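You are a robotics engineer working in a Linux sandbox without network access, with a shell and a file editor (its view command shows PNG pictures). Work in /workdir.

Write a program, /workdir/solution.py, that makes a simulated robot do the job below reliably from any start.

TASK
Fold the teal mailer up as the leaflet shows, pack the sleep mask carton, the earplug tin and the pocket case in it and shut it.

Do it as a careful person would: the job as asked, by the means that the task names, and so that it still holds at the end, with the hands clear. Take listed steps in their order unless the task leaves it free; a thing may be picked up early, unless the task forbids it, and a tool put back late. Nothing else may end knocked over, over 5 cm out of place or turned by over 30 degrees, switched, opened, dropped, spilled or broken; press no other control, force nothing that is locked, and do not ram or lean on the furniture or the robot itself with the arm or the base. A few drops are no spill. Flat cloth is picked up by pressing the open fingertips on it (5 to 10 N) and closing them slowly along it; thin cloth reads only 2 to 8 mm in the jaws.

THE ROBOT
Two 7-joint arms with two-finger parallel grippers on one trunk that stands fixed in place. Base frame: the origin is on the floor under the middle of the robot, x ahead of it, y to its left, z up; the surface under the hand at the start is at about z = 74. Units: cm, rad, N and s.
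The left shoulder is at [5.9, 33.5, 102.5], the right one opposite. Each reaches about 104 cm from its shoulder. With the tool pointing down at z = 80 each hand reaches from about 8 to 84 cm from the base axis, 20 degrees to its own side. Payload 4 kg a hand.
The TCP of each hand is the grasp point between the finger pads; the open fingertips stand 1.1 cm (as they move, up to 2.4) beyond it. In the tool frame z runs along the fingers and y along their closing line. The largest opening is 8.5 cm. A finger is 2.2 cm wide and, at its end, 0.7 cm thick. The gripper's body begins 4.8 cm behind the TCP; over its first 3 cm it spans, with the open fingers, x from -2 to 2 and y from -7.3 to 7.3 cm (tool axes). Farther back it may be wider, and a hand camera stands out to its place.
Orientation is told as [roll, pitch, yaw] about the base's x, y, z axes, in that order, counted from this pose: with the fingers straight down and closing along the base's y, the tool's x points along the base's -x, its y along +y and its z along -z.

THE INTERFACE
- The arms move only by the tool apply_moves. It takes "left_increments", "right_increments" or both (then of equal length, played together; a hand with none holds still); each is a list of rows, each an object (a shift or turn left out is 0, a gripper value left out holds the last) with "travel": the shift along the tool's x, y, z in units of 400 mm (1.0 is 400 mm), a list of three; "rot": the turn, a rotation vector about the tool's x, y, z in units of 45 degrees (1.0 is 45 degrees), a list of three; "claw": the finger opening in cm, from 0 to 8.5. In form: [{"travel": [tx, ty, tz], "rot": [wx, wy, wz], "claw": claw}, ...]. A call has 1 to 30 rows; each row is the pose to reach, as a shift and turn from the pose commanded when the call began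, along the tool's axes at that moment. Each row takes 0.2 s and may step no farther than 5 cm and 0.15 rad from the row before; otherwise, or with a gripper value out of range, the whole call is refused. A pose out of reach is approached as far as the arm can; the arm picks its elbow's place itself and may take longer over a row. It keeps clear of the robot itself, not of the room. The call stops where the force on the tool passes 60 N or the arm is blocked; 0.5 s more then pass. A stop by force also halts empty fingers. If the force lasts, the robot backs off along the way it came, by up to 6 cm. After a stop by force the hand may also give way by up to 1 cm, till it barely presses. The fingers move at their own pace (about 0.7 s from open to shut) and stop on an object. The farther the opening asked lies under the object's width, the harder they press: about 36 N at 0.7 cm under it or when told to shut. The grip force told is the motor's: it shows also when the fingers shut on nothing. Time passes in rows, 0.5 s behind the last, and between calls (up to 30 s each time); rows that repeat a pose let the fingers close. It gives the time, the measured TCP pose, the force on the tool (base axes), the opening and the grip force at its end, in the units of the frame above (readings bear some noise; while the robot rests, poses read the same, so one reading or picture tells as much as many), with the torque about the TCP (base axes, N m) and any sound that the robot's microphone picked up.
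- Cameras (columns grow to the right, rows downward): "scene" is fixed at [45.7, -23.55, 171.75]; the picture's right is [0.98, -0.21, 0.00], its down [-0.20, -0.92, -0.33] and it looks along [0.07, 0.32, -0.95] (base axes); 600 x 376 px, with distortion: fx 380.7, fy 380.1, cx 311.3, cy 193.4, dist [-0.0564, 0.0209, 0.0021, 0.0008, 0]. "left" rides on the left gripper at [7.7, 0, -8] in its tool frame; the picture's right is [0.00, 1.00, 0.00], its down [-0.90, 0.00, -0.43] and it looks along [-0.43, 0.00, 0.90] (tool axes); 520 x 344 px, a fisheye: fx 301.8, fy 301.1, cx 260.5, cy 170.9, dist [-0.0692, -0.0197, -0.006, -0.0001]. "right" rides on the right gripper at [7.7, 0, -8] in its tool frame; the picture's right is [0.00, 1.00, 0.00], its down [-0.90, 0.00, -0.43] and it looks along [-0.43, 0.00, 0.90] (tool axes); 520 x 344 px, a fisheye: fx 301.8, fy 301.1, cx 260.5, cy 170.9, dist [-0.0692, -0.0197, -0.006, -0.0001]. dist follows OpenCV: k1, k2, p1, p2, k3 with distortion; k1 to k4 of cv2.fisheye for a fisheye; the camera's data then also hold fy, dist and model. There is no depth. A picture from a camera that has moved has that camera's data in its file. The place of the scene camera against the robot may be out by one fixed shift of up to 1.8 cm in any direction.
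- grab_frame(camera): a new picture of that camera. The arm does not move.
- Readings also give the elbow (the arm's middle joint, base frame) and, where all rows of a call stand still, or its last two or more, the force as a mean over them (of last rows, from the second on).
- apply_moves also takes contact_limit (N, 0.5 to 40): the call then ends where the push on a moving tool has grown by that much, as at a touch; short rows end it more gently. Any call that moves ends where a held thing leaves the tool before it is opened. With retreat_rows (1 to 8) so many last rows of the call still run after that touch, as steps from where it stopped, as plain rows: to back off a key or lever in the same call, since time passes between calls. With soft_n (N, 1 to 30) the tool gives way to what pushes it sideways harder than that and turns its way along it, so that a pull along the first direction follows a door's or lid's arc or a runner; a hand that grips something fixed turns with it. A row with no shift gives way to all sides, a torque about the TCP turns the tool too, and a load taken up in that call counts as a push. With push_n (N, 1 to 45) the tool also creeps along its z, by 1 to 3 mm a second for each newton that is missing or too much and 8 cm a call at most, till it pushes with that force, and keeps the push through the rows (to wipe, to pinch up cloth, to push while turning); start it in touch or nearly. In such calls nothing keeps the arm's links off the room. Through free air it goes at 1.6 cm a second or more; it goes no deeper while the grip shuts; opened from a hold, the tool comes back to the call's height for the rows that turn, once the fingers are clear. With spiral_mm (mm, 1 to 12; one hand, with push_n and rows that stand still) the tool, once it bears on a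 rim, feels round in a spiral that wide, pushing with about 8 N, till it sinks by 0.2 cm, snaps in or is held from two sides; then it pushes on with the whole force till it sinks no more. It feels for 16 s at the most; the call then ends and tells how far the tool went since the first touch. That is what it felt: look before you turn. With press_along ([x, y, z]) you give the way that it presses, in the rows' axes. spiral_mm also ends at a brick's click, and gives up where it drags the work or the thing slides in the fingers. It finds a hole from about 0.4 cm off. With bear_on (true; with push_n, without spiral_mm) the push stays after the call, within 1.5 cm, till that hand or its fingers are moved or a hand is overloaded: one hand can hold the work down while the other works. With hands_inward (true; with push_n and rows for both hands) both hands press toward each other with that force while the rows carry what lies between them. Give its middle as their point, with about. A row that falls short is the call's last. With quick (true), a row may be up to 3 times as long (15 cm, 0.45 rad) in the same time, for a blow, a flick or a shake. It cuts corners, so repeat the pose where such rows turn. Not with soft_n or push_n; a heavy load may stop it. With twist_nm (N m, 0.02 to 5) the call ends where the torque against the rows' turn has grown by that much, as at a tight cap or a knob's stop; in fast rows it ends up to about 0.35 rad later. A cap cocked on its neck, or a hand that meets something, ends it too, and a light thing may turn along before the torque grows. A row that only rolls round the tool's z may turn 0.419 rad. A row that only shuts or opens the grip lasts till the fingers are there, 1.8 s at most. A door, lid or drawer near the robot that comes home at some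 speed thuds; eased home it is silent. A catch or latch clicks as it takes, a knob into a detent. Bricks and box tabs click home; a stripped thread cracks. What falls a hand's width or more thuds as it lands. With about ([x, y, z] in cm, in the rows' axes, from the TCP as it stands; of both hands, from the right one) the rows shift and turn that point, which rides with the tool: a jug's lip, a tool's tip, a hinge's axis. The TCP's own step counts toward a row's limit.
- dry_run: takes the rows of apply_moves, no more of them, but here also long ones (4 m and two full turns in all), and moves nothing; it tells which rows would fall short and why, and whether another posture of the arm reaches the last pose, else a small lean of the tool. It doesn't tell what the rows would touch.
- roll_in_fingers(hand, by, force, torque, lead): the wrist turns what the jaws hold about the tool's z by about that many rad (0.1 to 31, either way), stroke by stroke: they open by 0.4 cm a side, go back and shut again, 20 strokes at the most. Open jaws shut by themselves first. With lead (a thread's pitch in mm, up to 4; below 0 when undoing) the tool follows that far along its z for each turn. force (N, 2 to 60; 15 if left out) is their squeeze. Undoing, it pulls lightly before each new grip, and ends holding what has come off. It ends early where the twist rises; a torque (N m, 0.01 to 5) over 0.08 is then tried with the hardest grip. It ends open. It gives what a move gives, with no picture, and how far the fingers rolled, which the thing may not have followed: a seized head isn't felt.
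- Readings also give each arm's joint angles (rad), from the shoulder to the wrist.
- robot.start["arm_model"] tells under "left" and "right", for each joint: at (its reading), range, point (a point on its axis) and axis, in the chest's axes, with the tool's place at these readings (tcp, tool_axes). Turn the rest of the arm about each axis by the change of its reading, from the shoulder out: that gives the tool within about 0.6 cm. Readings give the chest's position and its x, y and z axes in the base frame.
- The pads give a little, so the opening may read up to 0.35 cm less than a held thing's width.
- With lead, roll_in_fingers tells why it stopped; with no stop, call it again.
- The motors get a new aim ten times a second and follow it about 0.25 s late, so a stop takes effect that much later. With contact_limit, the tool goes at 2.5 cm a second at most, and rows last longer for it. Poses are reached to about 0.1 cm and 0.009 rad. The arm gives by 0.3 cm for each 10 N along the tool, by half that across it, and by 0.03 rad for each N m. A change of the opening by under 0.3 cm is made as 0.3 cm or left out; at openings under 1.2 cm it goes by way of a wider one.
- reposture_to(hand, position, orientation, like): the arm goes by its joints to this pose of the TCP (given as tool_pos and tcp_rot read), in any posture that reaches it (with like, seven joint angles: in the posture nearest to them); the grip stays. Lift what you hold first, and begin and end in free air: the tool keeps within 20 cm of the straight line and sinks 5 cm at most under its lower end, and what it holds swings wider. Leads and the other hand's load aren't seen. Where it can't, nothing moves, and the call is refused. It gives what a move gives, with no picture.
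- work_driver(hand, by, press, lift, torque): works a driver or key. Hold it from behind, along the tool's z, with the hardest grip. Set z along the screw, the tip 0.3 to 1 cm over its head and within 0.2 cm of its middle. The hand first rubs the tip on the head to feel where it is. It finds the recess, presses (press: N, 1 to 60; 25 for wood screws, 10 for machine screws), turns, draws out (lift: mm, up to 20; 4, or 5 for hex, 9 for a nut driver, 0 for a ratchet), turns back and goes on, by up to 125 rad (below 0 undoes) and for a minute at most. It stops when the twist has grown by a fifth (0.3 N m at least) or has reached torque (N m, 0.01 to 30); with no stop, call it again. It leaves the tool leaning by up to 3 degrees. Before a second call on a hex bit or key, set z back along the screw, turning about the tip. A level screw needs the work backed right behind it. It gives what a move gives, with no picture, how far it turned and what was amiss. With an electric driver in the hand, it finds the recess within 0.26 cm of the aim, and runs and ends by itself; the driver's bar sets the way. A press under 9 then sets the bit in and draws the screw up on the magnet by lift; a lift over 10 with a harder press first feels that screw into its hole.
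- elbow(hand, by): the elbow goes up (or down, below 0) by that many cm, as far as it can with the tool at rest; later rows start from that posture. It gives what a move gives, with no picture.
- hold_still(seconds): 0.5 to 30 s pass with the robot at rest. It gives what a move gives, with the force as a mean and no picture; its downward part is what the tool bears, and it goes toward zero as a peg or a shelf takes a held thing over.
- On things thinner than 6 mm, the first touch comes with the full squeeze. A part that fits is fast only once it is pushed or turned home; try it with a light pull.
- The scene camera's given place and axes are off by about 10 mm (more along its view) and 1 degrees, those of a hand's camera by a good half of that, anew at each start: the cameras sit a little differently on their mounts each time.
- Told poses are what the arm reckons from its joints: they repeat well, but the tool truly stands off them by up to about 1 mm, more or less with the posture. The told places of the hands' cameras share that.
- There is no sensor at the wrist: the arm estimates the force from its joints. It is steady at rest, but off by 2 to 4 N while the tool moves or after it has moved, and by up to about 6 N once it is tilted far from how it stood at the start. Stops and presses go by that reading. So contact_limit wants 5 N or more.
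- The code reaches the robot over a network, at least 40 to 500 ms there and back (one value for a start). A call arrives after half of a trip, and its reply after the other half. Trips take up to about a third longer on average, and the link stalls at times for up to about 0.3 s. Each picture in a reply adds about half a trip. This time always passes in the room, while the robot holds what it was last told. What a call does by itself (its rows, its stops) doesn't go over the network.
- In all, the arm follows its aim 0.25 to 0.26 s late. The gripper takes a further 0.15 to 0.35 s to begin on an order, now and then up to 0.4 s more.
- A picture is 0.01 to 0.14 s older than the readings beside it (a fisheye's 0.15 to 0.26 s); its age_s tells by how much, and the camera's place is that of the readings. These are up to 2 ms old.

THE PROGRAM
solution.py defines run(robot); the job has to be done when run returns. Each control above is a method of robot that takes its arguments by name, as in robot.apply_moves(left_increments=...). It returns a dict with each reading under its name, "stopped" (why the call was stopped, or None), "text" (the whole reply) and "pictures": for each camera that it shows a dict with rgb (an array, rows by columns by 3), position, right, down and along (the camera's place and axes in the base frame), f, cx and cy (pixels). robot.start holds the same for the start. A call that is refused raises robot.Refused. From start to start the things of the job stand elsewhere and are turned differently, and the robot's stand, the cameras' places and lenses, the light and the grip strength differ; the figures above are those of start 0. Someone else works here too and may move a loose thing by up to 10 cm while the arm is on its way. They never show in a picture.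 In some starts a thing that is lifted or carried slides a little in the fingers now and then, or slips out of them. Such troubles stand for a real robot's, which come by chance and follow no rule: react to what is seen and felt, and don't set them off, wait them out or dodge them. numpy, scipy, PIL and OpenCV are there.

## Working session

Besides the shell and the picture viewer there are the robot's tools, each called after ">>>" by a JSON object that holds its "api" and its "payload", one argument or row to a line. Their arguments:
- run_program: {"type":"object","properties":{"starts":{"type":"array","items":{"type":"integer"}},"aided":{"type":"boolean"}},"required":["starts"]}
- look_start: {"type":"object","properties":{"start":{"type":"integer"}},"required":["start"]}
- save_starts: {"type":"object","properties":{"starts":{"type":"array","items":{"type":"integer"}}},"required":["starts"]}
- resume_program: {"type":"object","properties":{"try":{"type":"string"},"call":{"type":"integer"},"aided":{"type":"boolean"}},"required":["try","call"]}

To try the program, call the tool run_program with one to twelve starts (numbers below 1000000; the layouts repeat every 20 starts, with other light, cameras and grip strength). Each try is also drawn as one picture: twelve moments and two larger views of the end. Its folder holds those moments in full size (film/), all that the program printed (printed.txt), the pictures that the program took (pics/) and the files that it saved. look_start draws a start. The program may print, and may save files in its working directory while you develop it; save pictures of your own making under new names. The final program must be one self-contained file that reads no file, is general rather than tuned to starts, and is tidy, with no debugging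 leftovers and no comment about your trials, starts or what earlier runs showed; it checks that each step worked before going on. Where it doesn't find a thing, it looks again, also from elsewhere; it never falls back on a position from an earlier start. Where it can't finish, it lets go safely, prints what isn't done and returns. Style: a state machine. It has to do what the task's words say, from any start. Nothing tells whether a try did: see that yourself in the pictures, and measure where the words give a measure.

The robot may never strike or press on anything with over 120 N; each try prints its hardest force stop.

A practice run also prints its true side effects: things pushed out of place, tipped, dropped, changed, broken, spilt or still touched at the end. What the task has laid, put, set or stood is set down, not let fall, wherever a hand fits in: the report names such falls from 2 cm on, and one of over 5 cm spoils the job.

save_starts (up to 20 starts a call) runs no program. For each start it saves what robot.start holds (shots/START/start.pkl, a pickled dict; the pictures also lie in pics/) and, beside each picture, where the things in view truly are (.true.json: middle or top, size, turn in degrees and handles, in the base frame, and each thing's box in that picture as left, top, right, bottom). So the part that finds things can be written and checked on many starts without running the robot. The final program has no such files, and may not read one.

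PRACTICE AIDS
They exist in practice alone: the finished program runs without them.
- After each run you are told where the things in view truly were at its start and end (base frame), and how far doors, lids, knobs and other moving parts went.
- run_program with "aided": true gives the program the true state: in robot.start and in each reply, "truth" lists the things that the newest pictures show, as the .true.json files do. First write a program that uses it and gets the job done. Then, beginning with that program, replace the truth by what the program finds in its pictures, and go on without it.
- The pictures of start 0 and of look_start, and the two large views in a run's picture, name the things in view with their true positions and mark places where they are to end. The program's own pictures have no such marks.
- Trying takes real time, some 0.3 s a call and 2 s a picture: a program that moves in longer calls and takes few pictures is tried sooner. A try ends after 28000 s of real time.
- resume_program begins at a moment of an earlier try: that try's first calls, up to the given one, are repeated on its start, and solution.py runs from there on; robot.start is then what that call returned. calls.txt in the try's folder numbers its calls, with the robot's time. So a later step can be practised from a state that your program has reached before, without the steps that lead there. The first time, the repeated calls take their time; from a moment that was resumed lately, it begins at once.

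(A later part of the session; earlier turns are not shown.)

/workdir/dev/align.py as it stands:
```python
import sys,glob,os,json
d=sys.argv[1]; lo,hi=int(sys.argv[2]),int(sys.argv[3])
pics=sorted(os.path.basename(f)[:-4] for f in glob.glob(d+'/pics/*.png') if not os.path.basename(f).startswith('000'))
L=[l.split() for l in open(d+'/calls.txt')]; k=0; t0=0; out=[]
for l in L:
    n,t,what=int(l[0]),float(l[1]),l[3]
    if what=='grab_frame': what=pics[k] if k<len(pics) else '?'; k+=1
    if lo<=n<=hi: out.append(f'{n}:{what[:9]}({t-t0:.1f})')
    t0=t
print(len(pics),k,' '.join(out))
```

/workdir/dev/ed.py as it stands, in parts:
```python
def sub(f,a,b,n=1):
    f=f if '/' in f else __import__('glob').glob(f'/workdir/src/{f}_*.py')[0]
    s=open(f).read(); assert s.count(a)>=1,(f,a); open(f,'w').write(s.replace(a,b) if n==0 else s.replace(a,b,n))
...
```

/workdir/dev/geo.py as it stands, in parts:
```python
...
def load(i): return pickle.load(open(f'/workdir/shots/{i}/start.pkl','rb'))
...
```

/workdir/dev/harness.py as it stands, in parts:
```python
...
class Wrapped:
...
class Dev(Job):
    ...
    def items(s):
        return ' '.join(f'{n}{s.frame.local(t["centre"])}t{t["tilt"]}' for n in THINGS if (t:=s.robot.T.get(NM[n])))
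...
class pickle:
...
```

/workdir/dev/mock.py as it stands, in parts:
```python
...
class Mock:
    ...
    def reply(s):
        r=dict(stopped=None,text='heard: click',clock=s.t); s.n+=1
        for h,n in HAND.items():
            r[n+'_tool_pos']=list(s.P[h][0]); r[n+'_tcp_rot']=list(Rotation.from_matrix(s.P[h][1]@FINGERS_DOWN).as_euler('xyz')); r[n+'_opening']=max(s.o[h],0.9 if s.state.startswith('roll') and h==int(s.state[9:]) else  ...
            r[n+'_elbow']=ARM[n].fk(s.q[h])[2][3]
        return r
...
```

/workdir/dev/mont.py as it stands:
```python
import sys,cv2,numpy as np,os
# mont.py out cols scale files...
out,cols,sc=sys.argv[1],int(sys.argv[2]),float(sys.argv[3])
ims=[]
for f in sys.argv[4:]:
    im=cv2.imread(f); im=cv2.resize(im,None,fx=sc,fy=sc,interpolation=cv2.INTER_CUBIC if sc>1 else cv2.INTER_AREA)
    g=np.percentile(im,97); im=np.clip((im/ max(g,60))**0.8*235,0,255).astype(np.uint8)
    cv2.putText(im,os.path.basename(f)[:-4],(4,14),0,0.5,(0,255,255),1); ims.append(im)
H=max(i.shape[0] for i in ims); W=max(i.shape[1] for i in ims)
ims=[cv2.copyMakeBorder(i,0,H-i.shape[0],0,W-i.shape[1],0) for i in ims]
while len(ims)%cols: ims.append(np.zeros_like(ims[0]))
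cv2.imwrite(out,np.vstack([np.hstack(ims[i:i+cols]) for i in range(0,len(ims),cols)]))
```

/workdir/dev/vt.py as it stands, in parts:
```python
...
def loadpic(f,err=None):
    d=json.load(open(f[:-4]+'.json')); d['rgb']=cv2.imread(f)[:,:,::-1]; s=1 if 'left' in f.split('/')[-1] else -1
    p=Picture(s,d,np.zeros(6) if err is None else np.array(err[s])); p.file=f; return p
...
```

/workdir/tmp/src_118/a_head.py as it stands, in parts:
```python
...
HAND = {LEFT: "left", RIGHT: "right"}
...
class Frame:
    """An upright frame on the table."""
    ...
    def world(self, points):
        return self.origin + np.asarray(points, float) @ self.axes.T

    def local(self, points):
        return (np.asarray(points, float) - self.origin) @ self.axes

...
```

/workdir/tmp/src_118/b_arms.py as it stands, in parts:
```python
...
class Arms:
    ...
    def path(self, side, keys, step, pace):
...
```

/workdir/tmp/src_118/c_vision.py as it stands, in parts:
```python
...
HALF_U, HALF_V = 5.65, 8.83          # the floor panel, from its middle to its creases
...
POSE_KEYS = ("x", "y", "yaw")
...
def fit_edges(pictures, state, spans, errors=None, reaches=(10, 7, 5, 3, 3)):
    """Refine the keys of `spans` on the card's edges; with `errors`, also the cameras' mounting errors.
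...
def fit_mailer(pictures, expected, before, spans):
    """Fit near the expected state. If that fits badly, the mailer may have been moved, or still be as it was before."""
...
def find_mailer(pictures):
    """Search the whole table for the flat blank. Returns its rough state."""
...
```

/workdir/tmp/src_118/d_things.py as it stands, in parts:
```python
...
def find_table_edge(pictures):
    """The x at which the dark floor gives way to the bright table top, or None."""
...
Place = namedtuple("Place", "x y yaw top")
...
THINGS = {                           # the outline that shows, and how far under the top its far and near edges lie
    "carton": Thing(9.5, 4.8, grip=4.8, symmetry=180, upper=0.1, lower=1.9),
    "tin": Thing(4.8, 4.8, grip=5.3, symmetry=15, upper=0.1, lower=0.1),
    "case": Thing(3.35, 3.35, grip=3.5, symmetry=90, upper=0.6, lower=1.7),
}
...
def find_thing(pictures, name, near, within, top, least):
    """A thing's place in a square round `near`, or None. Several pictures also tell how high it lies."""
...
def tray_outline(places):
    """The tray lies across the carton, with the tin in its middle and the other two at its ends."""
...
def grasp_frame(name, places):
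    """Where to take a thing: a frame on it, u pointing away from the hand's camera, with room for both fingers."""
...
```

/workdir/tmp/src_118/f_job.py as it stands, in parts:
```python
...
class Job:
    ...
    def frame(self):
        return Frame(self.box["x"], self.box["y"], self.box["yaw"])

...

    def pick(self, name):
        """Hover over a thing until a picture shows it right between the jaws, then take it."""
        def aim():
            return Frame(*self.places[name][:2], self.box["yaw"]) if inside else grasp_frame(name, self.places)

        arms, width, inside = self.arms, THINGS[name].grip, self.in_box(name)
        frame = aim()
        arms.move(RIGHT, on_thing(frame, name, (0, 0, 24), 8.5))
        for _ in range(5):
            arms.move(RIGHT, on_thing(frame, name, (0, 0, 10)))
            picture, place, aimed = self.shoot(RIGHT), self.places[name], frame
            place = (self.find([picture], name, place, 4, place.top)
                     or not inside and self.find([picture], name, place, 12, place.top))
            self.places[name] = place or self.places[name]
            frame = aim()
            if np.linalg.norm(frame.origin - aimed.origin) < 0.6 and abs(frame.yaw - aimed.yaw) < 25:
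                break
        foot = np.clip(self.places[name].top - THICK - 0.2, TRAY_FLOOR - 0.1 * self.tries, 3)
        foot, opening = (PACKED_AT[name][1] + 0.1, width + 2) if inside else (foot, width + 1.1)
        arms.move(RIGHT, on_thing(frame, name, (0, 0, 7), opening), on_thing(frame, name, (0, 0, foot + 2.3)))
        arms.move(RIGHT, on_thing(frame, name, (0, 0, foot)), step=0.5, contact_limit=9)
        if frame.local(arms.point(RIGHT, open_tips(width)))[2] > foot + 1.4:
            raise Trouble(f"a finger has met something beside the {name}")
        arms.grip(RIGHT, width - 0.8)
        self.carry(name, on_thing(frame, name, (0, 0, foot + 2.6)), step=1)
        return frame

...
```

View /workdir/tmp/m.png

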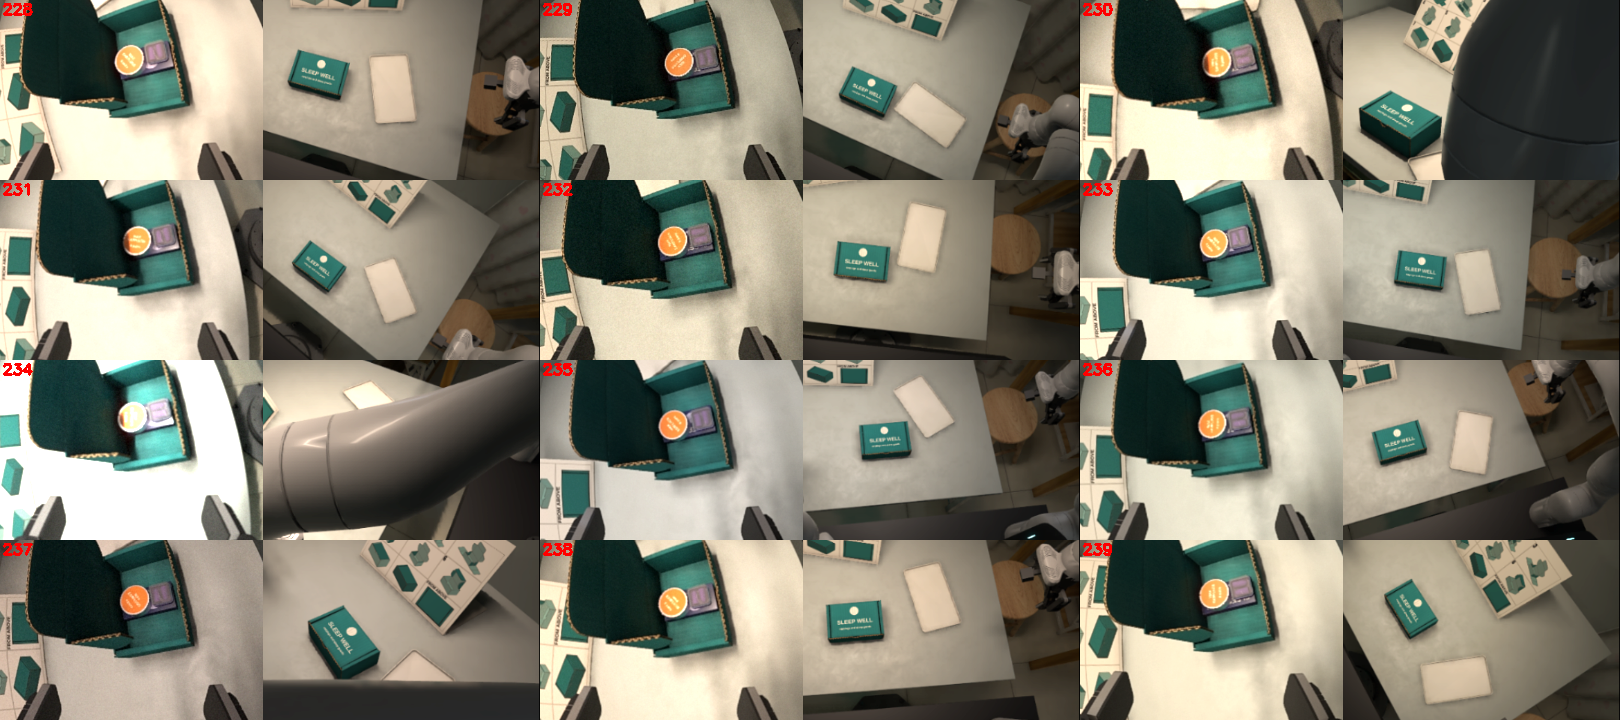

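View /workdir/tmp/m2.png

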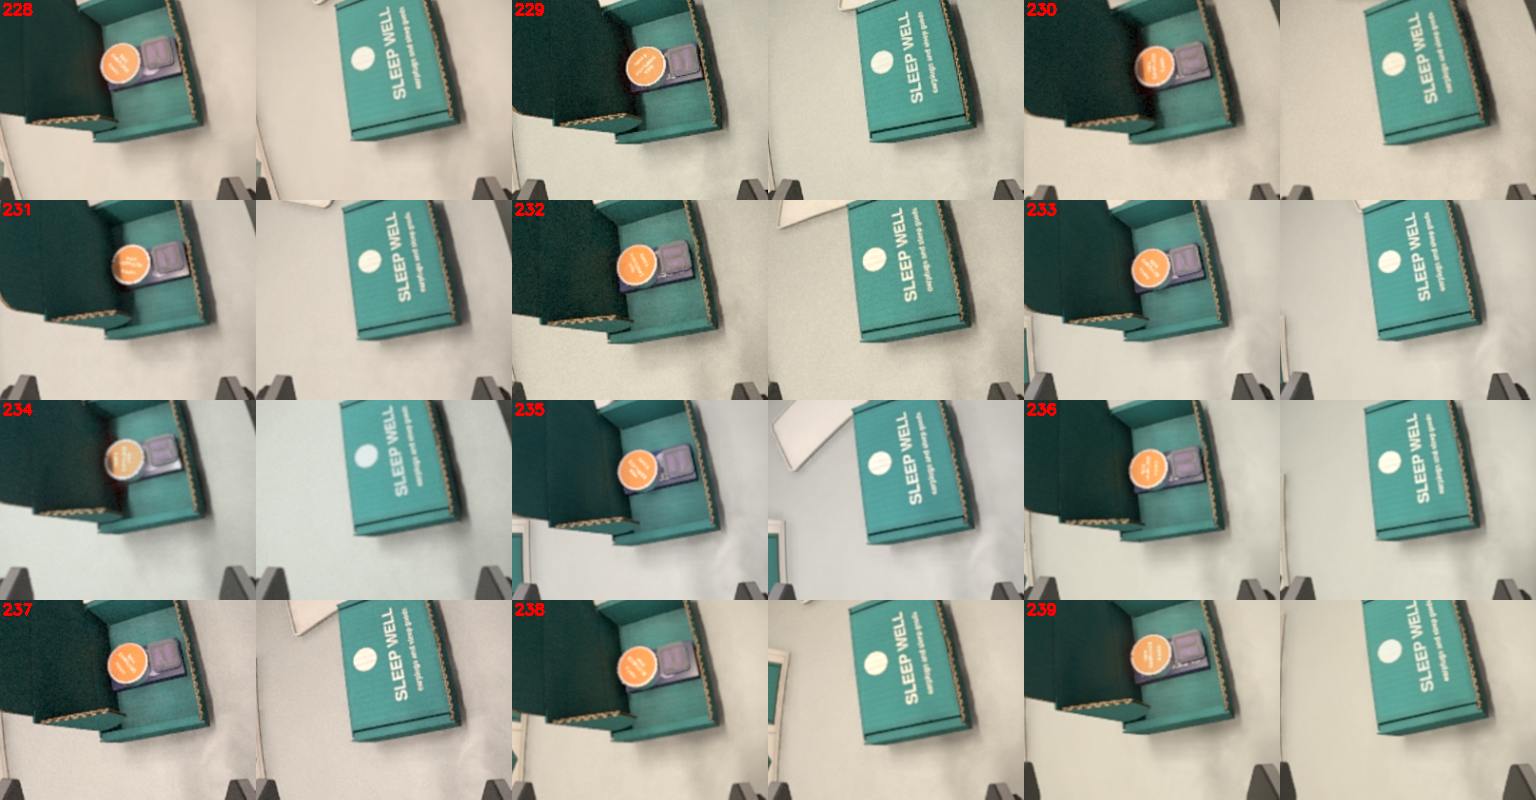

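```bash
cd /workdir && python3 dev/align.py runs/118_start235 272 400 | fold -w 4000; python3 dev/align.py runs/118_start238 285 335; python3 dev/align.py runs/118_start230 85 150
```

```text
127 127 272:apply_mov(2.8) 273:apply_mov(1.3) 274:apply_mov(1.2) 275:apply_mov(2.4) 276:319_left(0.1) 277:320_right(0.1) 278:apply_mov(3.2) 279:apply_mov(2.8) 280:apply_mov(1.5) 281:324_right(0.1) 282:apply_mov(1.4) 283:apply_mov(1.5) 284:apply_mov(1.9) 285:apply_mov(1.1) 286:apply_mov(4.6) 287:330_right(0.0) 288:apply_mov(4.3) 289:apply_mov(0.7) 290:apply_mov(1.6) 291:apply_mov(1.2) 292:apply_mov(1.6) 293:apply_mov(1.7) 294:apply_mov(6.2) 295:apply_mov(1.0) 296:reposture(0.9) 297:reposture(0.7) 298:apply_mov(3.7) 299:343_left(0.1) 300:344_right(0.1) 301:apply_mov(2.1) 302:346_left(0.1) 303:347_right(0.1) 304:apply_mov(2.4) 305:apply_mov(0.7) 306:apply_mov(3.6) 307:351_right(0.0) 308:apply_mov(3.1) 309:353_right(0.1) 310:apply_mov(3.0) 311:356_right(0.0) 312:apply_mov(0.9) 313:apply_mov(5.4) 314:359_right(0.0) 315:apply_mov(3.0) 316:361_right(0.1) 317:apply_mov(3.0) 318:363_right(0.0) 319:apply_mov(1.1) 320:apply_mov(5.5) 321:366_right(0.1) 322:apply_mov(3.1) 323:368_right(0.1) 324:apply_mov(3.2) 325:370_right(0.0) 326:apply_mov(1.2) 327:apply_mov(5.3) 328:373_right(0.1) 329:apply_mov(3.1) 330:375_right(0.1) 331:apply_mov(3.2) 332:378_right(0.0) 333:apply_mov(1.2) 334:apply_mov(6.1) 335:381_right(0.0) 336:apply_mov(3.8) 337:383_right(0.0) 338:apply_mov(3.2) 339:385_right(0.1) 340:apply_mov(1.1) 341:apply_mov(5.4) 342:388_right(0.0) 343:apply_mov(3.0) 344:390_right(0.1) 345:apply_mov(3.0) 346:392_right(0.0) 347:apply_mov(2.0) 348:apply_mov(1.4) 349:395_right(0.0) 350:apply_mov(0.9) 351:397_right(0.0) 352:apply_mov(0.9) 353:399_right(0.0) 354:apply_mov(0.8) 355:401_right(0.1) 356:apply_mov(0.8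) 357:403_right(0.1) 358:apply_mov(1.2) 359:apply_mov(1.6) 360:apply_mov(1.8) 361:apply_mov(1.3) 362:apply_mov(1.3) 363:410_right(0.1) 364:apply_mov(2.6) 365:apply_mov(1.5) 366:413_right(0.1) 367:apply_mov(3.4) 368:apply_mov(0.7) 369:apply_mov(1.6) 370:apply_mov(1.2) 371:apply_mov(1.7) 372:apply_mov(1.8) 373:apply_mov(6.5) 374:apply_mov(0.9) 375:reposture(1.1) 376:reposture(0.8) 377:apply_mov(3.1) 378:425_left(0.1) 379:426_right(0.1) 380:apply_mov(1.5) 381:428_left(0.1) 382:429_right(0.1) 383:apply_mov(2.4) 384:apply_mov(0.9) 385:apply_mov(3.6) 386:433_right(0.1) 387:apply_mov(3.0) 388:436_right(0.0) 389:apply_mov(3.0) 390:438_right(0.1) 391:apply_mov(0.9) 392:apply_mov(5.5) 393:441_right(0.0) 394:apply_mov(3.3) 395:443_right(0.0) 396:apply_mov(3.1) 397:445_right(0.1) 398:apply_mov(1.1) 399:apply_mov(5.4) 400:448_right(0.0)
77 77 285:328_right(0.2) 286:apply_mov(3.3) 287:330_right(0.2) 288:apply_mov(3.5) 289:332_right(0.2) 290:apply_mov(1.9) 291:apply_mov(1.5) 292:335_right(0.2) 293:apply_mov(1.9) 294:apply_mov(1.7) 295:apply_mov(1.4) 296:apply_mov(1.3) 297:apply_mov(0.9) 298:apply_mov(1.8) 299:apply_mov(1.4) 300:apply_mov(1.9) 301:apply_mov(1.9) 302:apply_mov(3.8) 303:apply_mov(1.1) 304:reposture(1.0) 305:reposture(1.3) 306:apply_mov(3.1) 307:351_left(0.2) 308:352_right(0.4) 309:apply_mov(1.7) 310:354_left(0.3) 311:355_right(0.3) 312:apply_mov(2.9) 313:apply_mov(1.0) 314:apply_mov(3.7) 315:359_right(0.2) 316:apply_mov(3.3) 317:361_right(0.2) 318:apply_mov(3.5) 319:363_right(0.2) 320:apply_mov(1.2) 321:apply_mov(5.5) 322:366_right(0.2) 323:apply_mov(3.4) 324:369_right(0.3) 325:apply_mov(3.4) 326:371_right(0.2) 327:apply_mov(1.7) 328:apply_mov(1.5) 329:374_right(0.3) 330:apply_mov(1.7) 331:apply_mov(1.7) 332:apply_mov(1.3) 333:apply_mov(1.4) 334:apply_mov(4.0) 335:apply_mov(4.5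)
80 80 85:apply_mov(2.2) 86:apply_mov(1.6) 87:apply_mov(5.1) 88:reposture(4.3) 89:reposture(1.3) 90:apply_mov(3.6) 91:116_left(0.4) 92:117_right(0.4) 93:apply_mov(4.1) 94:reposture(1.0) 95:reposture(1.1) 96:apply_mov(6.9) 97:apply_mov(1.2) 98:apply_mov(2.0) 99:apply_mov(4.0) 100:apply_mov(2.0) 101:apply_mov(1.0) 102:apply_mov(1.8) 103:apply_mov(1.0) 104:apply_mov(1.8) 105:apply_mov(6.5) 106:apply_mov(5.6) 107:apply_mov(1.2) 108:reposture(1.3) 109:reposture(1.2) 110:apply_mov(4.6) 111:139_left(0.3) 112:140_right(0.4) 113:apply_mov(2.6) 114:143_left(0.3) 115:144_right(0.4) 116:apply_mov(7.6) 117:apply_mov(1.5) 118:apply_mov(1.9) 119:apply_mov(2.9) 120:apply_mov(2.6) 121:apply_mov(1.9) 122:apply_mov(3.1) 123:apply_mov(1.6) 124:apply_mov(1.4) 125:apply_mov(1.7) 126:apply_mov(1.6) 127:apply_mov(3.6) 128:hold_stil(12.9) 129:apply_mov(4.3) 130:apply_mov(1.6) 131:apply_mov(7.6) 132:apply_mov(1.9) 133:165_left(0.3) 134:166_right(0.5) 135:apply_mov(4.3) 136:reposture(1.1) 137:reposture(1.0) 138:apply_mov(6.4) 139:apply_mov(1.8) 140:apply_mov(2.4) 141:apply_mov(4.0) 142:apply_mov(6.9) 143:apply_mov(2.0) 144:apply_mov(6.6) 145:apply_mov(1.4) 146:apply_mov(1.0) 147:apply_mov(7.6) 148:apply_mov(1.8) 149:184_left(0.3) 150:185_right(0.5)
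```

```bash
cd /workdir && P=runs/118_start235/pics; python3 dev/mont.py tmp/m.png 4 0.72 $P/{330_right,343_left,351_right,359_right,395_right,403_right,410_right,413_right,425_left}.png $(ls $P/4[5-9]*_right.png $P/5[0-1]*_right.png | tail -n +12 | head -7); ls $P/4[5-9]*.png $P/5[0-2]*.png | xargs -n1 basename | tr '\n' ' '
```

```text
450_right.png 452_right.png 455_right.png 457_right.png 459_right.png 463_right.png 465_right.png 467_right.png 470_right.png 472_right.png 474_right.png 477_right.png 479_right.png 481_right.png 487_right.png 494_left.png 495_right.png 502_right.png 504_right.png 506_right.png 509_right.png 520_left.png 521_right.png 529_right.png 
```

View /workdir/tmp/m.png

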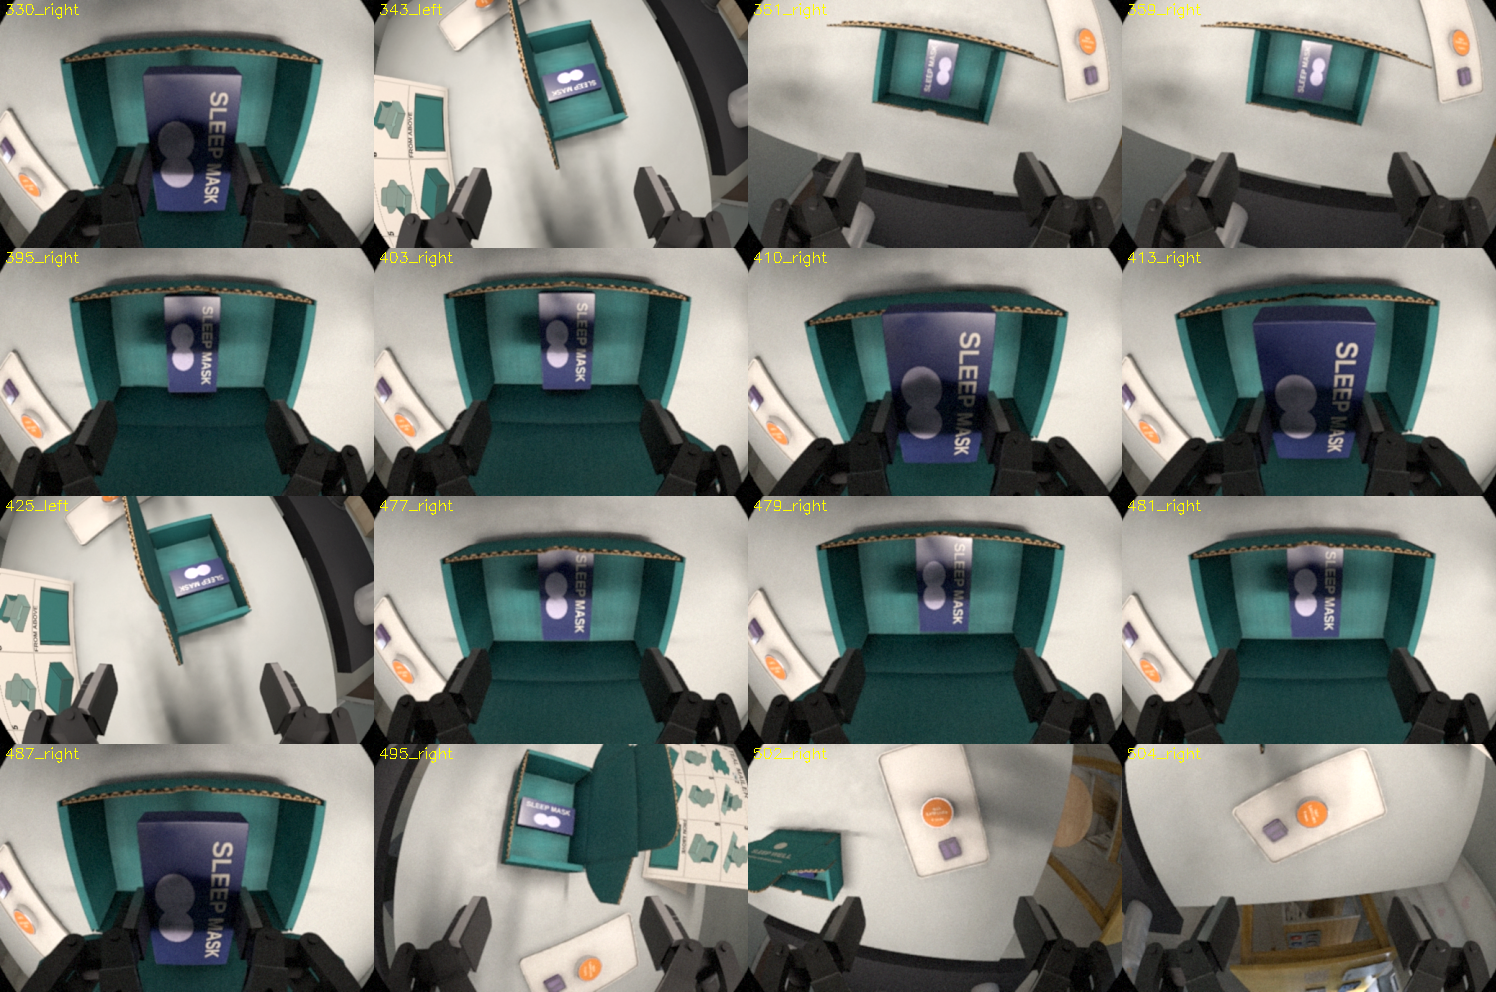

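```bash
cd /workdir && A=runs/118_start238/pics; B=runs/118_start230/pics; python3 dev/mont.py tmp/m.png 4 0.6 $A/{330_right,335_right,361_right,374_right}.png $B/{116_left,117_right,139_left,140_right}.png
```

```text
(no output)
```

View /workdir/tmp/m.png

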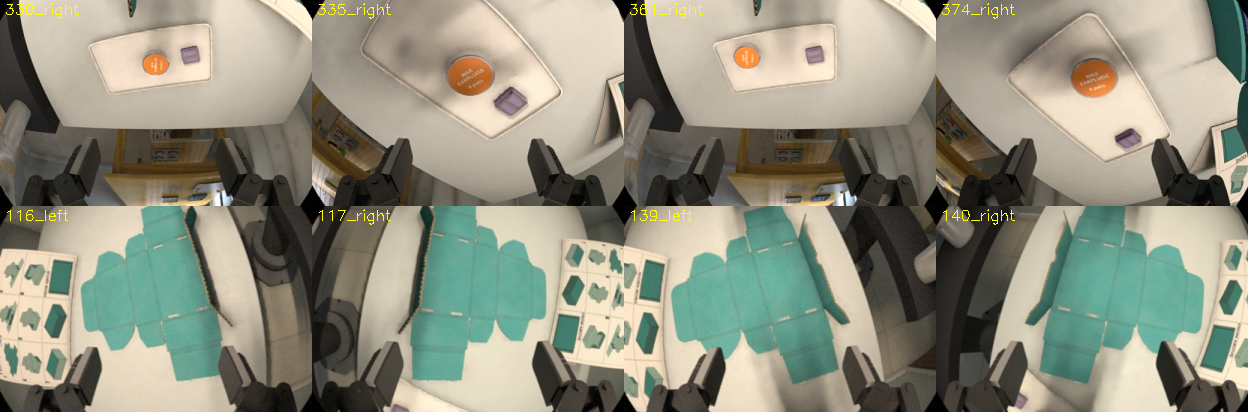

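```bash
cd /workdir && python3 - <<'E'
import sys; sys.path.insert(0,'dev')
from ed import *
sub('f','''            return Frame(*self.places[name][:2], self.box["yaw"]) if inside else grasp_frame(name, self.places)
''','''            return self.between_walls(name) if inside else grasp_frame(name, self.places)
''')
sub('f','''    def pick(self, name):
''','''    def between_walls(self, name):
        """A frame on a thing in the box. The walls hide its ends, but they also limit where it can lie."""
        u, v, _ = self.frame.local((*self.places[name][:2], 0))
        slack = max(0.0, HALF_U - 1 - THINGS[name].length / 2)
        return Frame(*self.frame.world((np.clip(u, -slack, slack), v, 0))[:2], self.box["yaw"])

    def pick(self, name):
''')
E
cat > /tmp/mkck.py <<'E'
exec(open('/workdir/dev/vt.py').read())
exec(open('/workdir/src/d_things.py').read())
import pickle
F=[f for f in sorted(glob.glob('/workdir/runs/118_start235/pics/*.png')) if '/000' not in f]
errors={s:np.zeros(6) for s in HAND}
P=[loadpic(f) for f in F[:8]]
box=find_mailer(P[:2]); box,sup=fit_edges(P,box,{"x": 3, "y": 3, "yaw": 5},errors,(16, 12, 8, 5, 3, 3)); edge=find_table_edge(P)
P=[loadpic(f,errors) for f in F[11:14]]
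places={n:find_thing(P,n,(58,-7),18,2.2,0.42) for n in THINGS}; tray=tray_outline(places)
c=pickle.load(open('/workdir/runs/103_start138/ckpt0324.pkl','rb'))
b={**c['job']['box'],'x':45.0,'y':19,'yaw':0.0}
P=[loadpic('/workdir/runs/118_start235/pics/'+f+'.png',errors) for f in ('319_left','320_right')]
b,sup2=fit_mailer(P,b,b,{})
pickle.dump(dict(errors=errors,edge=edge,tray=tray,box=b,state=10,places={k:tuple(v) for k,v in places.items()}),open('/workdir/tmp/job235.pkl','wb')); print(sup,edge,sup2,[b[k] for k in POSE_KEYS],{k:np.round(v,1) for k,v in places.items()})
E
python3 /tmp/mkck.py; cat > dev/x_235.py <<'E'
def run(robot):
    try:
        job=Dev(Wrapped(robot)); job.__dict__.update(pickle.P.load(open('/workdir/tmp/job235.pkl','rb'))); job.robot.n=295
        job.tries=1; job.places={k:Place(*v) for k,v in job.places.items()}; job.places['carton']=Place(*job.frame.world((0.5,0,0))[:2],0,2.2); job.before=dict(job.box)
        job.run(); log(job.robot.n,'end',job.arms.reply['clock'])
    except SystemExit: pass
    except Exception: log(traceback.format_exc()[-900:])
E
dev/mk "PEEK=['pack']; STOP='fold_wing'; HALT=False; TRUTH=False; CAMS=('scene',)" dev/x_235.py
```

```text
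0.9820987654320987 22.0 0.8383561643835616 [np.float64(45.00415128571946), np.float64(18.60039609861429), np.float64(0.024533141585284156)] {'carton': array([ 65.1,  -4.4, 118.3,   2.2]), 'tin': array([58.3, -7.6, 15.1,  2.5]), 'case': array([ 52.3, -10.9,  33.2,   2.5])}
```

>>> {"api": "resume_program", "payload": {
  "try": "118_start235",
  "call": 295,
  "aided": true
}}

```text
start 235: the program ran to its end; ended at 1127 s after 286 calls; force stops 0; side effects: none; picture: runs/119_start235/film.png
truly, at the start (base frame, cm): teal mailer middle [38.7, 20.5, 74.1], turned -118.0 degrees; sleep mask carton middle [65.1, -4.3, 75.3], turned -62.0 degrees; teal mailer inside top [39.1, 20.3, 74.3], turned -118.0 degrees; earplug tin middle [58.4, -7.5, 75.3], turned -74.0 degrees; pocket case middle [52.3, -10.9, 75.3], turned -58.0 degrees; teal mailer left back ear middle [51.5, 26.2, 74.1], turned to 0.0 degrees (shut 90.0, open 0.0); teal mailer left outer wall middle [44.3, 31.1, 74.1], turned to -0.0 degrees (shut 90.0, open 0.0); teal mailer left wall top middle [45.9, 34.2, 74.1], turned to 0.0 degrees (shut 90.0, open 0.0); teal mailer back wall middle [46.5, 16.4, 74.1], turned to -0.0 degrees (shut 90.0, open 0.0); teal mailer left inner wall middle [47.5, 37.2, 74.1], turned to 0.0 degrees (shut 90.0, open 0.0); teal mailer left lid wing middle [58.9, 21.2, 74.1], turned to 0.0 degrees (shut 90.0, open 0.0); teal mailer left front ear middle [36.2, 34.2, 74.1], turned to -0.0 degrees (shut 90.0, open 0.0); teal mailer lid middle [54.2, 12.4, 74.1], turned to -0.0 degrees (shut 90.0, open 0.0); teal mailer front wall middle [31.0, 24.6, 74.1], turned to 0.0 degrees (shut 90.0, open 0.0); order tray middle [58.8, -7.3, 74.5], turned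 -64.0 degrees; teal mailer right lid wing middle [49.6, 3.5, 74.1], turned to 0.0 degrees (shut 90.0, open 0.0)
truly, at the end (base frame, cm): teal mailer middle [45.1, 18.4, 74.1], turned -89.0 degrees; sleep mask carton middle [45.1, 18.4, 75.2], turned 1.0 degrees; teal mailer inside top [45.5, 18.4, 74.3], turned -89.0 degrees; earplug tin middle [47.1, 18.4, 77.0], turned -41.0 degrees; pocket case middle [42.6, 18.3, 77.0], turned 1.0 degrees; teal mailer left lid wing middle [50.7, 28.5, 86.0], turned to 0.1 degrees (shut 90.0, open 0.0); teal mailer right lid wing middle [50.9, 8.4, 86.0], turned to 0.2 degrees (shut 90.0, open 0.0); teal mailer tuck flap middle [50.9, 18.5, 94.2], turned to -0.0 degrees (shut 90.0, open 0.0); teal mailer right wall top middle [45.2, 9.9, 80.4], turned to 93.8 degrees (shut 90.0, open 0.0); teal mailer left wall top middle [45.0, 26.9, 80.4], turned to 93.2 degrees (shut 90.0, open 0.0); teal mailer lid middle [50.8, 18.5, 85.9], turned to 0.2 degrees (shut 90.0, open 0.0); teal mailer right outer wall middle [45.2, 9.5, 77.3], turned to 89.6 degrees (shut 90.0, open 0.0); teal mailer left outer wall middle [45.0, 27.2, 77.3], turned to 89.6 degrees (shut 90.0, open 0.0); teal mailer right inner wall middle [45.1, 10.2, 77.3], turned to 85.5 degrees (shut 90.0, open 0.0); teal mailer left inner wall middle [45.0, 26.5, 77.3], turned to 86.2 degrees (shut 90.0, open 0.0); teal mailer front wall middle [39.4, 18.3, 77.3], turned to 90.0 degrees (shut 90.0, open 0.0)
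truly, parts that move: teal mailer left back ear turns from 90 (shut) to 0 (open) degrees: 0 at the start, -18.8 to 155.2 on the way, 89.5 at the end; teal mailer left outer wall turns from 90 (shut) to 0 (open) degrees: -0 at the start, -0 to 90.4 on the way, 89.6 at the end; teal mailer left wall top turns from 90 (shut) to 0 (open) degrees: 0 at the start, -0.5 to 99.4 on the way, 93.2 at the end; teal mailer back wall turns from 90 (shut) to 0 (open) degrees: -0 at the start, -0.1 to 147.2 on the way, 89.4 at the end; teal mailer left inner wall turns from 90 (shut) to 0 (open) degrees: 0 at the start, 0 to 99.5 on the way, 86.2 at the end; teal mailer left lid wing turns from 90 (shut) to 0 (open) degrees: 0 at the start, 0 to 0.2 on the way, 0.1 at the end; teal mailer left front ear turns from 90 (shut) to 0 (open) degrees: -0 at the start, -63.3 to 154.3 on the way, 89.5 at the end; teal mailer lid turns from 90 (shut) to 0 (open) degrees: -0 at the start, -0.1 to 7.9 on the way, 0.2 at the end
pack (tin): the tin is not in the jaws
pack (case): the case is not in the jaws
pack (case): the case is not in the jaws
```

```bash
cd /workdir && cp tmp/solution_118.py solution.py; d=$(ls -dt runs/*_start235 | head -1); echo $d; cut -c1-220 $d/log.txt | head -40; cat $d/printed.txt
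```

```text
runs/119_start235
295 == pack ('carton',) try1 t=673
  304 look [44.9 18.6  0.1] err [-0.2  0.   0.1] sup 0.74 
  319 locate carton(45.4,18.4) e[ 0.1 -0.2 -1.9  0.5] [45.  0. 12.]
  326 picked |r[-0.1 -0.3  3. ] F[-1. -2. -1.] o4.69 [57.]
  328 over |r[-0.1 -0.1  8.5] F[-1. -1.  0.] o4.69 [45.1, 18.6, 74.1] 0 t 0 FR90 BA89 li86 carton[ 0.4 -0.   9.3]t0 tin[ 13.4 -26.2   1.3]t0 case[  7.3 -29.5   1.3]t0
  331 down |r[-0.3 -0.   0.4] F[-2. -1.  8.] o4.69 [45.1, 18.6, 74.1] 0 t 0  carton[ 0.2 -0.   1.2]t0 tin[ 13.4 -26.2   1.3]t0 case[  7.3 -29.5   1.3]t0
  334 inside |r[-0.8  0.  14. ] F[-2. -3.  1.] o5.68 [45.1, 18.6, 74.1] 0 t 0  carton[ 0.2 -0.   1.2]t0 tin[ 13.4 -26.2   1.3]t0 case[  7.3 -29.5   1.3]t0
  338 look [45.  18.6 -0. ] err [-0.1 -0.  -0. ] sup 0.85 
339 == pack ('tin',) try0 t=734
  350 locate tin(58.4,-7.7) e[-0.  -0.2 -2.  -0. ] case(52.3,-11.0) e[-0.  -0.1 -0.  -0. ] [75. 67.]
  TROUBLE 357 the tin is not in the jaws ['pack:1437', 'pick:1631', 'pick:1414', 'carry:1362'] |r[ 13.8 -26.5   3.3] F[ 0. -2.  1.] o4.52
363 == pack ('tin',) try1 t=771
  372 look [45.  18.6 -0. ] err [-0.1 -0.  -0. ] sup 0.76 
  387 locate tin(64.1,-4.6) e[-0.1 -0.  -1.1  0. ] case(52.2,-10.9) e[-0.1 -0.  -0.4 -0. ] [72. 70.]
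  394 picked |r[ 19.3 -23.4   3.1] F[-2. -3.  2.] o5.27 [97.]
  396 over |r[ 2.3 -0.1  8.7] F[ 0. -0.  3.] o5.27 [45.1, 18.6, 74.1] 0 t 0  carton[0.1 0.  1.2]t0 tin[2.  0.  9.3]t0 case[  7.3 -29.5   1.3]t0
   ! 397 ["stopped in row 19 (right hand): the force on the tool changed by as much as was asked; the commanded pose now lies on the row's line, as far along as the tool got"]
  398 down |r[2.3 0.  2.4] F[-2. -2.  4.] o5.27 [45.1, 18.6, 74.1] 0 t 0  carton[0.1 0.  1.2]t0 tin[2. 0. 3.]t0 case[  7.3 -29.5   1.3]t0
  401 inside |r[ 0.  -0.1 14.3] F[-3. -2.  1.] o6.26 [45.1, 18.6, 74.1] 0 t 0  carton[0.1 0.  1.2]t0 tin[ 2.  -0.1  3. ]t0 case[  7.3 -29.5   1.3]t0
  405 look [45.  18.6 -0.1] err [-0.1 -0.  -0.1] sup 0.81 
406 == pack ('case',) try0 t=833
  417 locate case(52.2,-11.0) e[-0.1 -0.1  0.5 -0.3] [76.]
  424 picked |r[  7.4 -29.6   3.4] F[-2. -0.  1.] o3.54 [73.]
   ! 425 ['stopped in row 19 (right hand): the held thing left the tool; the commanded pose is now the measured one']
  TROUBLE 425 the case is not in the jaws ['pack:1440', 'carry:1362'] |r[-2.  -1.2  8.8] F[ 0. -2. -0.] o2.72
431 == pack ('case',) try1 t=877
  440 look [45.  18.6  0. ] err [-0.1 -0.   0. ] sup 0.67 
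  455 locate [19.]
  462 locate [13.]
  469 locate [18.]
  476 locate [16.]
  483 locate [26.]
  490 locate [24.]
  497 locate [19.]
  504 locate [10.]
  511 locate [13.]
  518 locate [9.]
  TROUBLE 525 the case is not in the jaws ['pack:1437', 'pick:1631', 'pick:1414', 'carry:1362'] |r[-2.1 -1.2  5.2] F[-2.  0.  1.] o2.72
531 == pack ('case',) try2 t=1050
  540 look [44.9 18.4  0.7] err [-0.2 -0.  -0.3] sup 0.73 
pack (tin): the tin is not in the jaws
pack (case): the case is not in the jaws
pack (case): the case is not in the jaws
```

```bash
cd /workdir && d=runs/119_start235; cut -c1-220 $d/log.txt | tail -n +41; python3 - <<'E'
import glob,os
d='/workdir/runs/119_start235'
L=[l.split() for l in open(d+'/calls.txt') if l[0].isdigit()]
F=[os.path.basename(f)[:-4] for f in sorted(glob.glob(d+'/pics/*.png')) if not os.path.basename(f).startswith('000')]
G=[int(c[0]) for c in L if c[-1]=='grab_frame']
M=dict(zip(G[::-1],F[::-1]))
print([(n,M[n]) for n in sorted(M) if 431<n<457 or 515<n<575])
E
```

```text
  555 locate [14.]
  562 locate case(42.5,-7.2) e[-0.1 -0.2 -0.9  0.9] [55.]
  569 picked |r[ -2.7 -25.5   3.8] F[-2. -1.  2.] o3.54 [63.]
  571 over |r[-2.4 -0.1  8.8] F[-1. -2.  2.] o3.54 [45.1, 18.4, 74.1] 1 t 0  carton[0.1 0.  1.2]t0 tin[ 2.  -0.1  3. ]t0 case[-2.3 -0.   8.5]t180
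   ! 572 ["stopped in row 17 (right hand): the force on the tool changed by as much as was asked; the commanded pose now lies on the row's line, as far along as the tool got"]
  573 down |r[-2.4 -0.   3.3] F[-2. -1.  2.] o3.54 [45.1, 18.4, 74.1] 1 t 0  carton[0.2 0.  1.2]t0 tin[ 2.2 -0.   3. ]t0 case[-2.3 -0.   3. ]t180
  576 inside |r[-0.  -0.1 14.4] F[-1. -0.  0.] o4.39 [45.1, 18.4, 74.1] 1 t 0  carton[0.2 0.  1.2]t0 tin[ 2.2 -0.   3. ]t0 case[-2.3 -0.   3. ]t180
  580 look [44.9 18.4  0.7] err [-0.2 -0.  -0.3] sup 0.85 
581 == fold_wing (1,) try0 t=1127
[(436, '485_left'), (437, '486_right'), (439, '488_left'), (440, '489_right'), (444, '493_right'), (446, '495_right'), (448, '497_right'), (451, '500_right'), (453, '502_right'), (455, '504_right'), (516, '568_right'), (518, '570_right'), (521, '573_right'), (536, '588_left'), (537, '589_right'), (539, '591_left'), (540, '592_right'), (544, '596_right'), (546, '598_right'), (548, '600_right'), (551, '604_right'), (553, '606_right'), (555, '608_right'), (558, '611_right'), (560, '613_right'), (562, '615_right'), (565, '618_right'), (571, '624_scene'), (573, '626_scene')]
```

```bash
cd /workdir && A=runs/119_start235/pics; python3 dev/mont.py tmp/m.png 4 0.72 $A/{485_left,486_right,493_right,495_right,497_right,573_right,588_left,589_right,596_right,611_right,613_right,618_right}.png
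```

```text
(no output)
```

View /workdir/tmp/m.png

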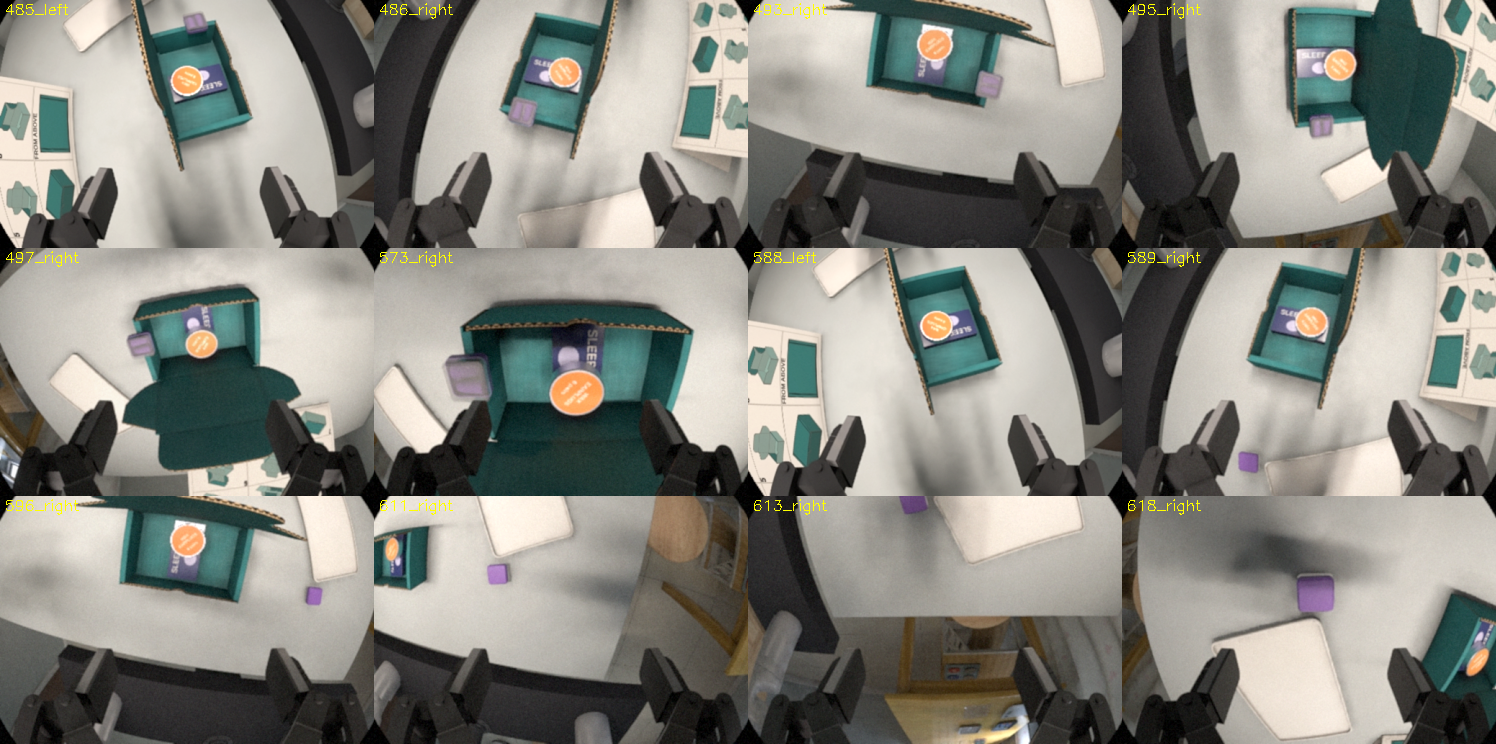

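```bash
cd /workdir; cmp solution.py tmp/solution_118.py && echo same; wc -l solution.py src/*; diff -r src tmp/src_118
```

```text
same
  1539 solution.py
    87 src/a_head.py
   193 src/b_arms.py
   294 src/c_vision.py
   159 src/d_things.py
   149 src/e_moves.py
   682 src/f_job.py
     2 src/z_run.py
  3105 total
diff -r src/f_job.py tmp/src_118/f_job.py
502,507d501
<     def between_walls(self, name):
<         """A frame on a thing in the box. The walls hide its ends, but they also limit where it can lie."""
<         u, v, _ = self.frame.local((*self.places[name][:2], 0))
<         slack = max(0.0, HALF_U - 1 - THINGS[name].length / 2)
<         return Frame(*self.frame.world((np.clip(u, -slack, slack), v, 0))[:2], self.box["yaw"])
< 
511c505
<             return self.between_walls(name) if inside else grasp_frame(name, self.places)
---
>             return Frame(*self.places[name][:2], self.box["yaw"]) if inside else grasp_frame(name, self.places)
```

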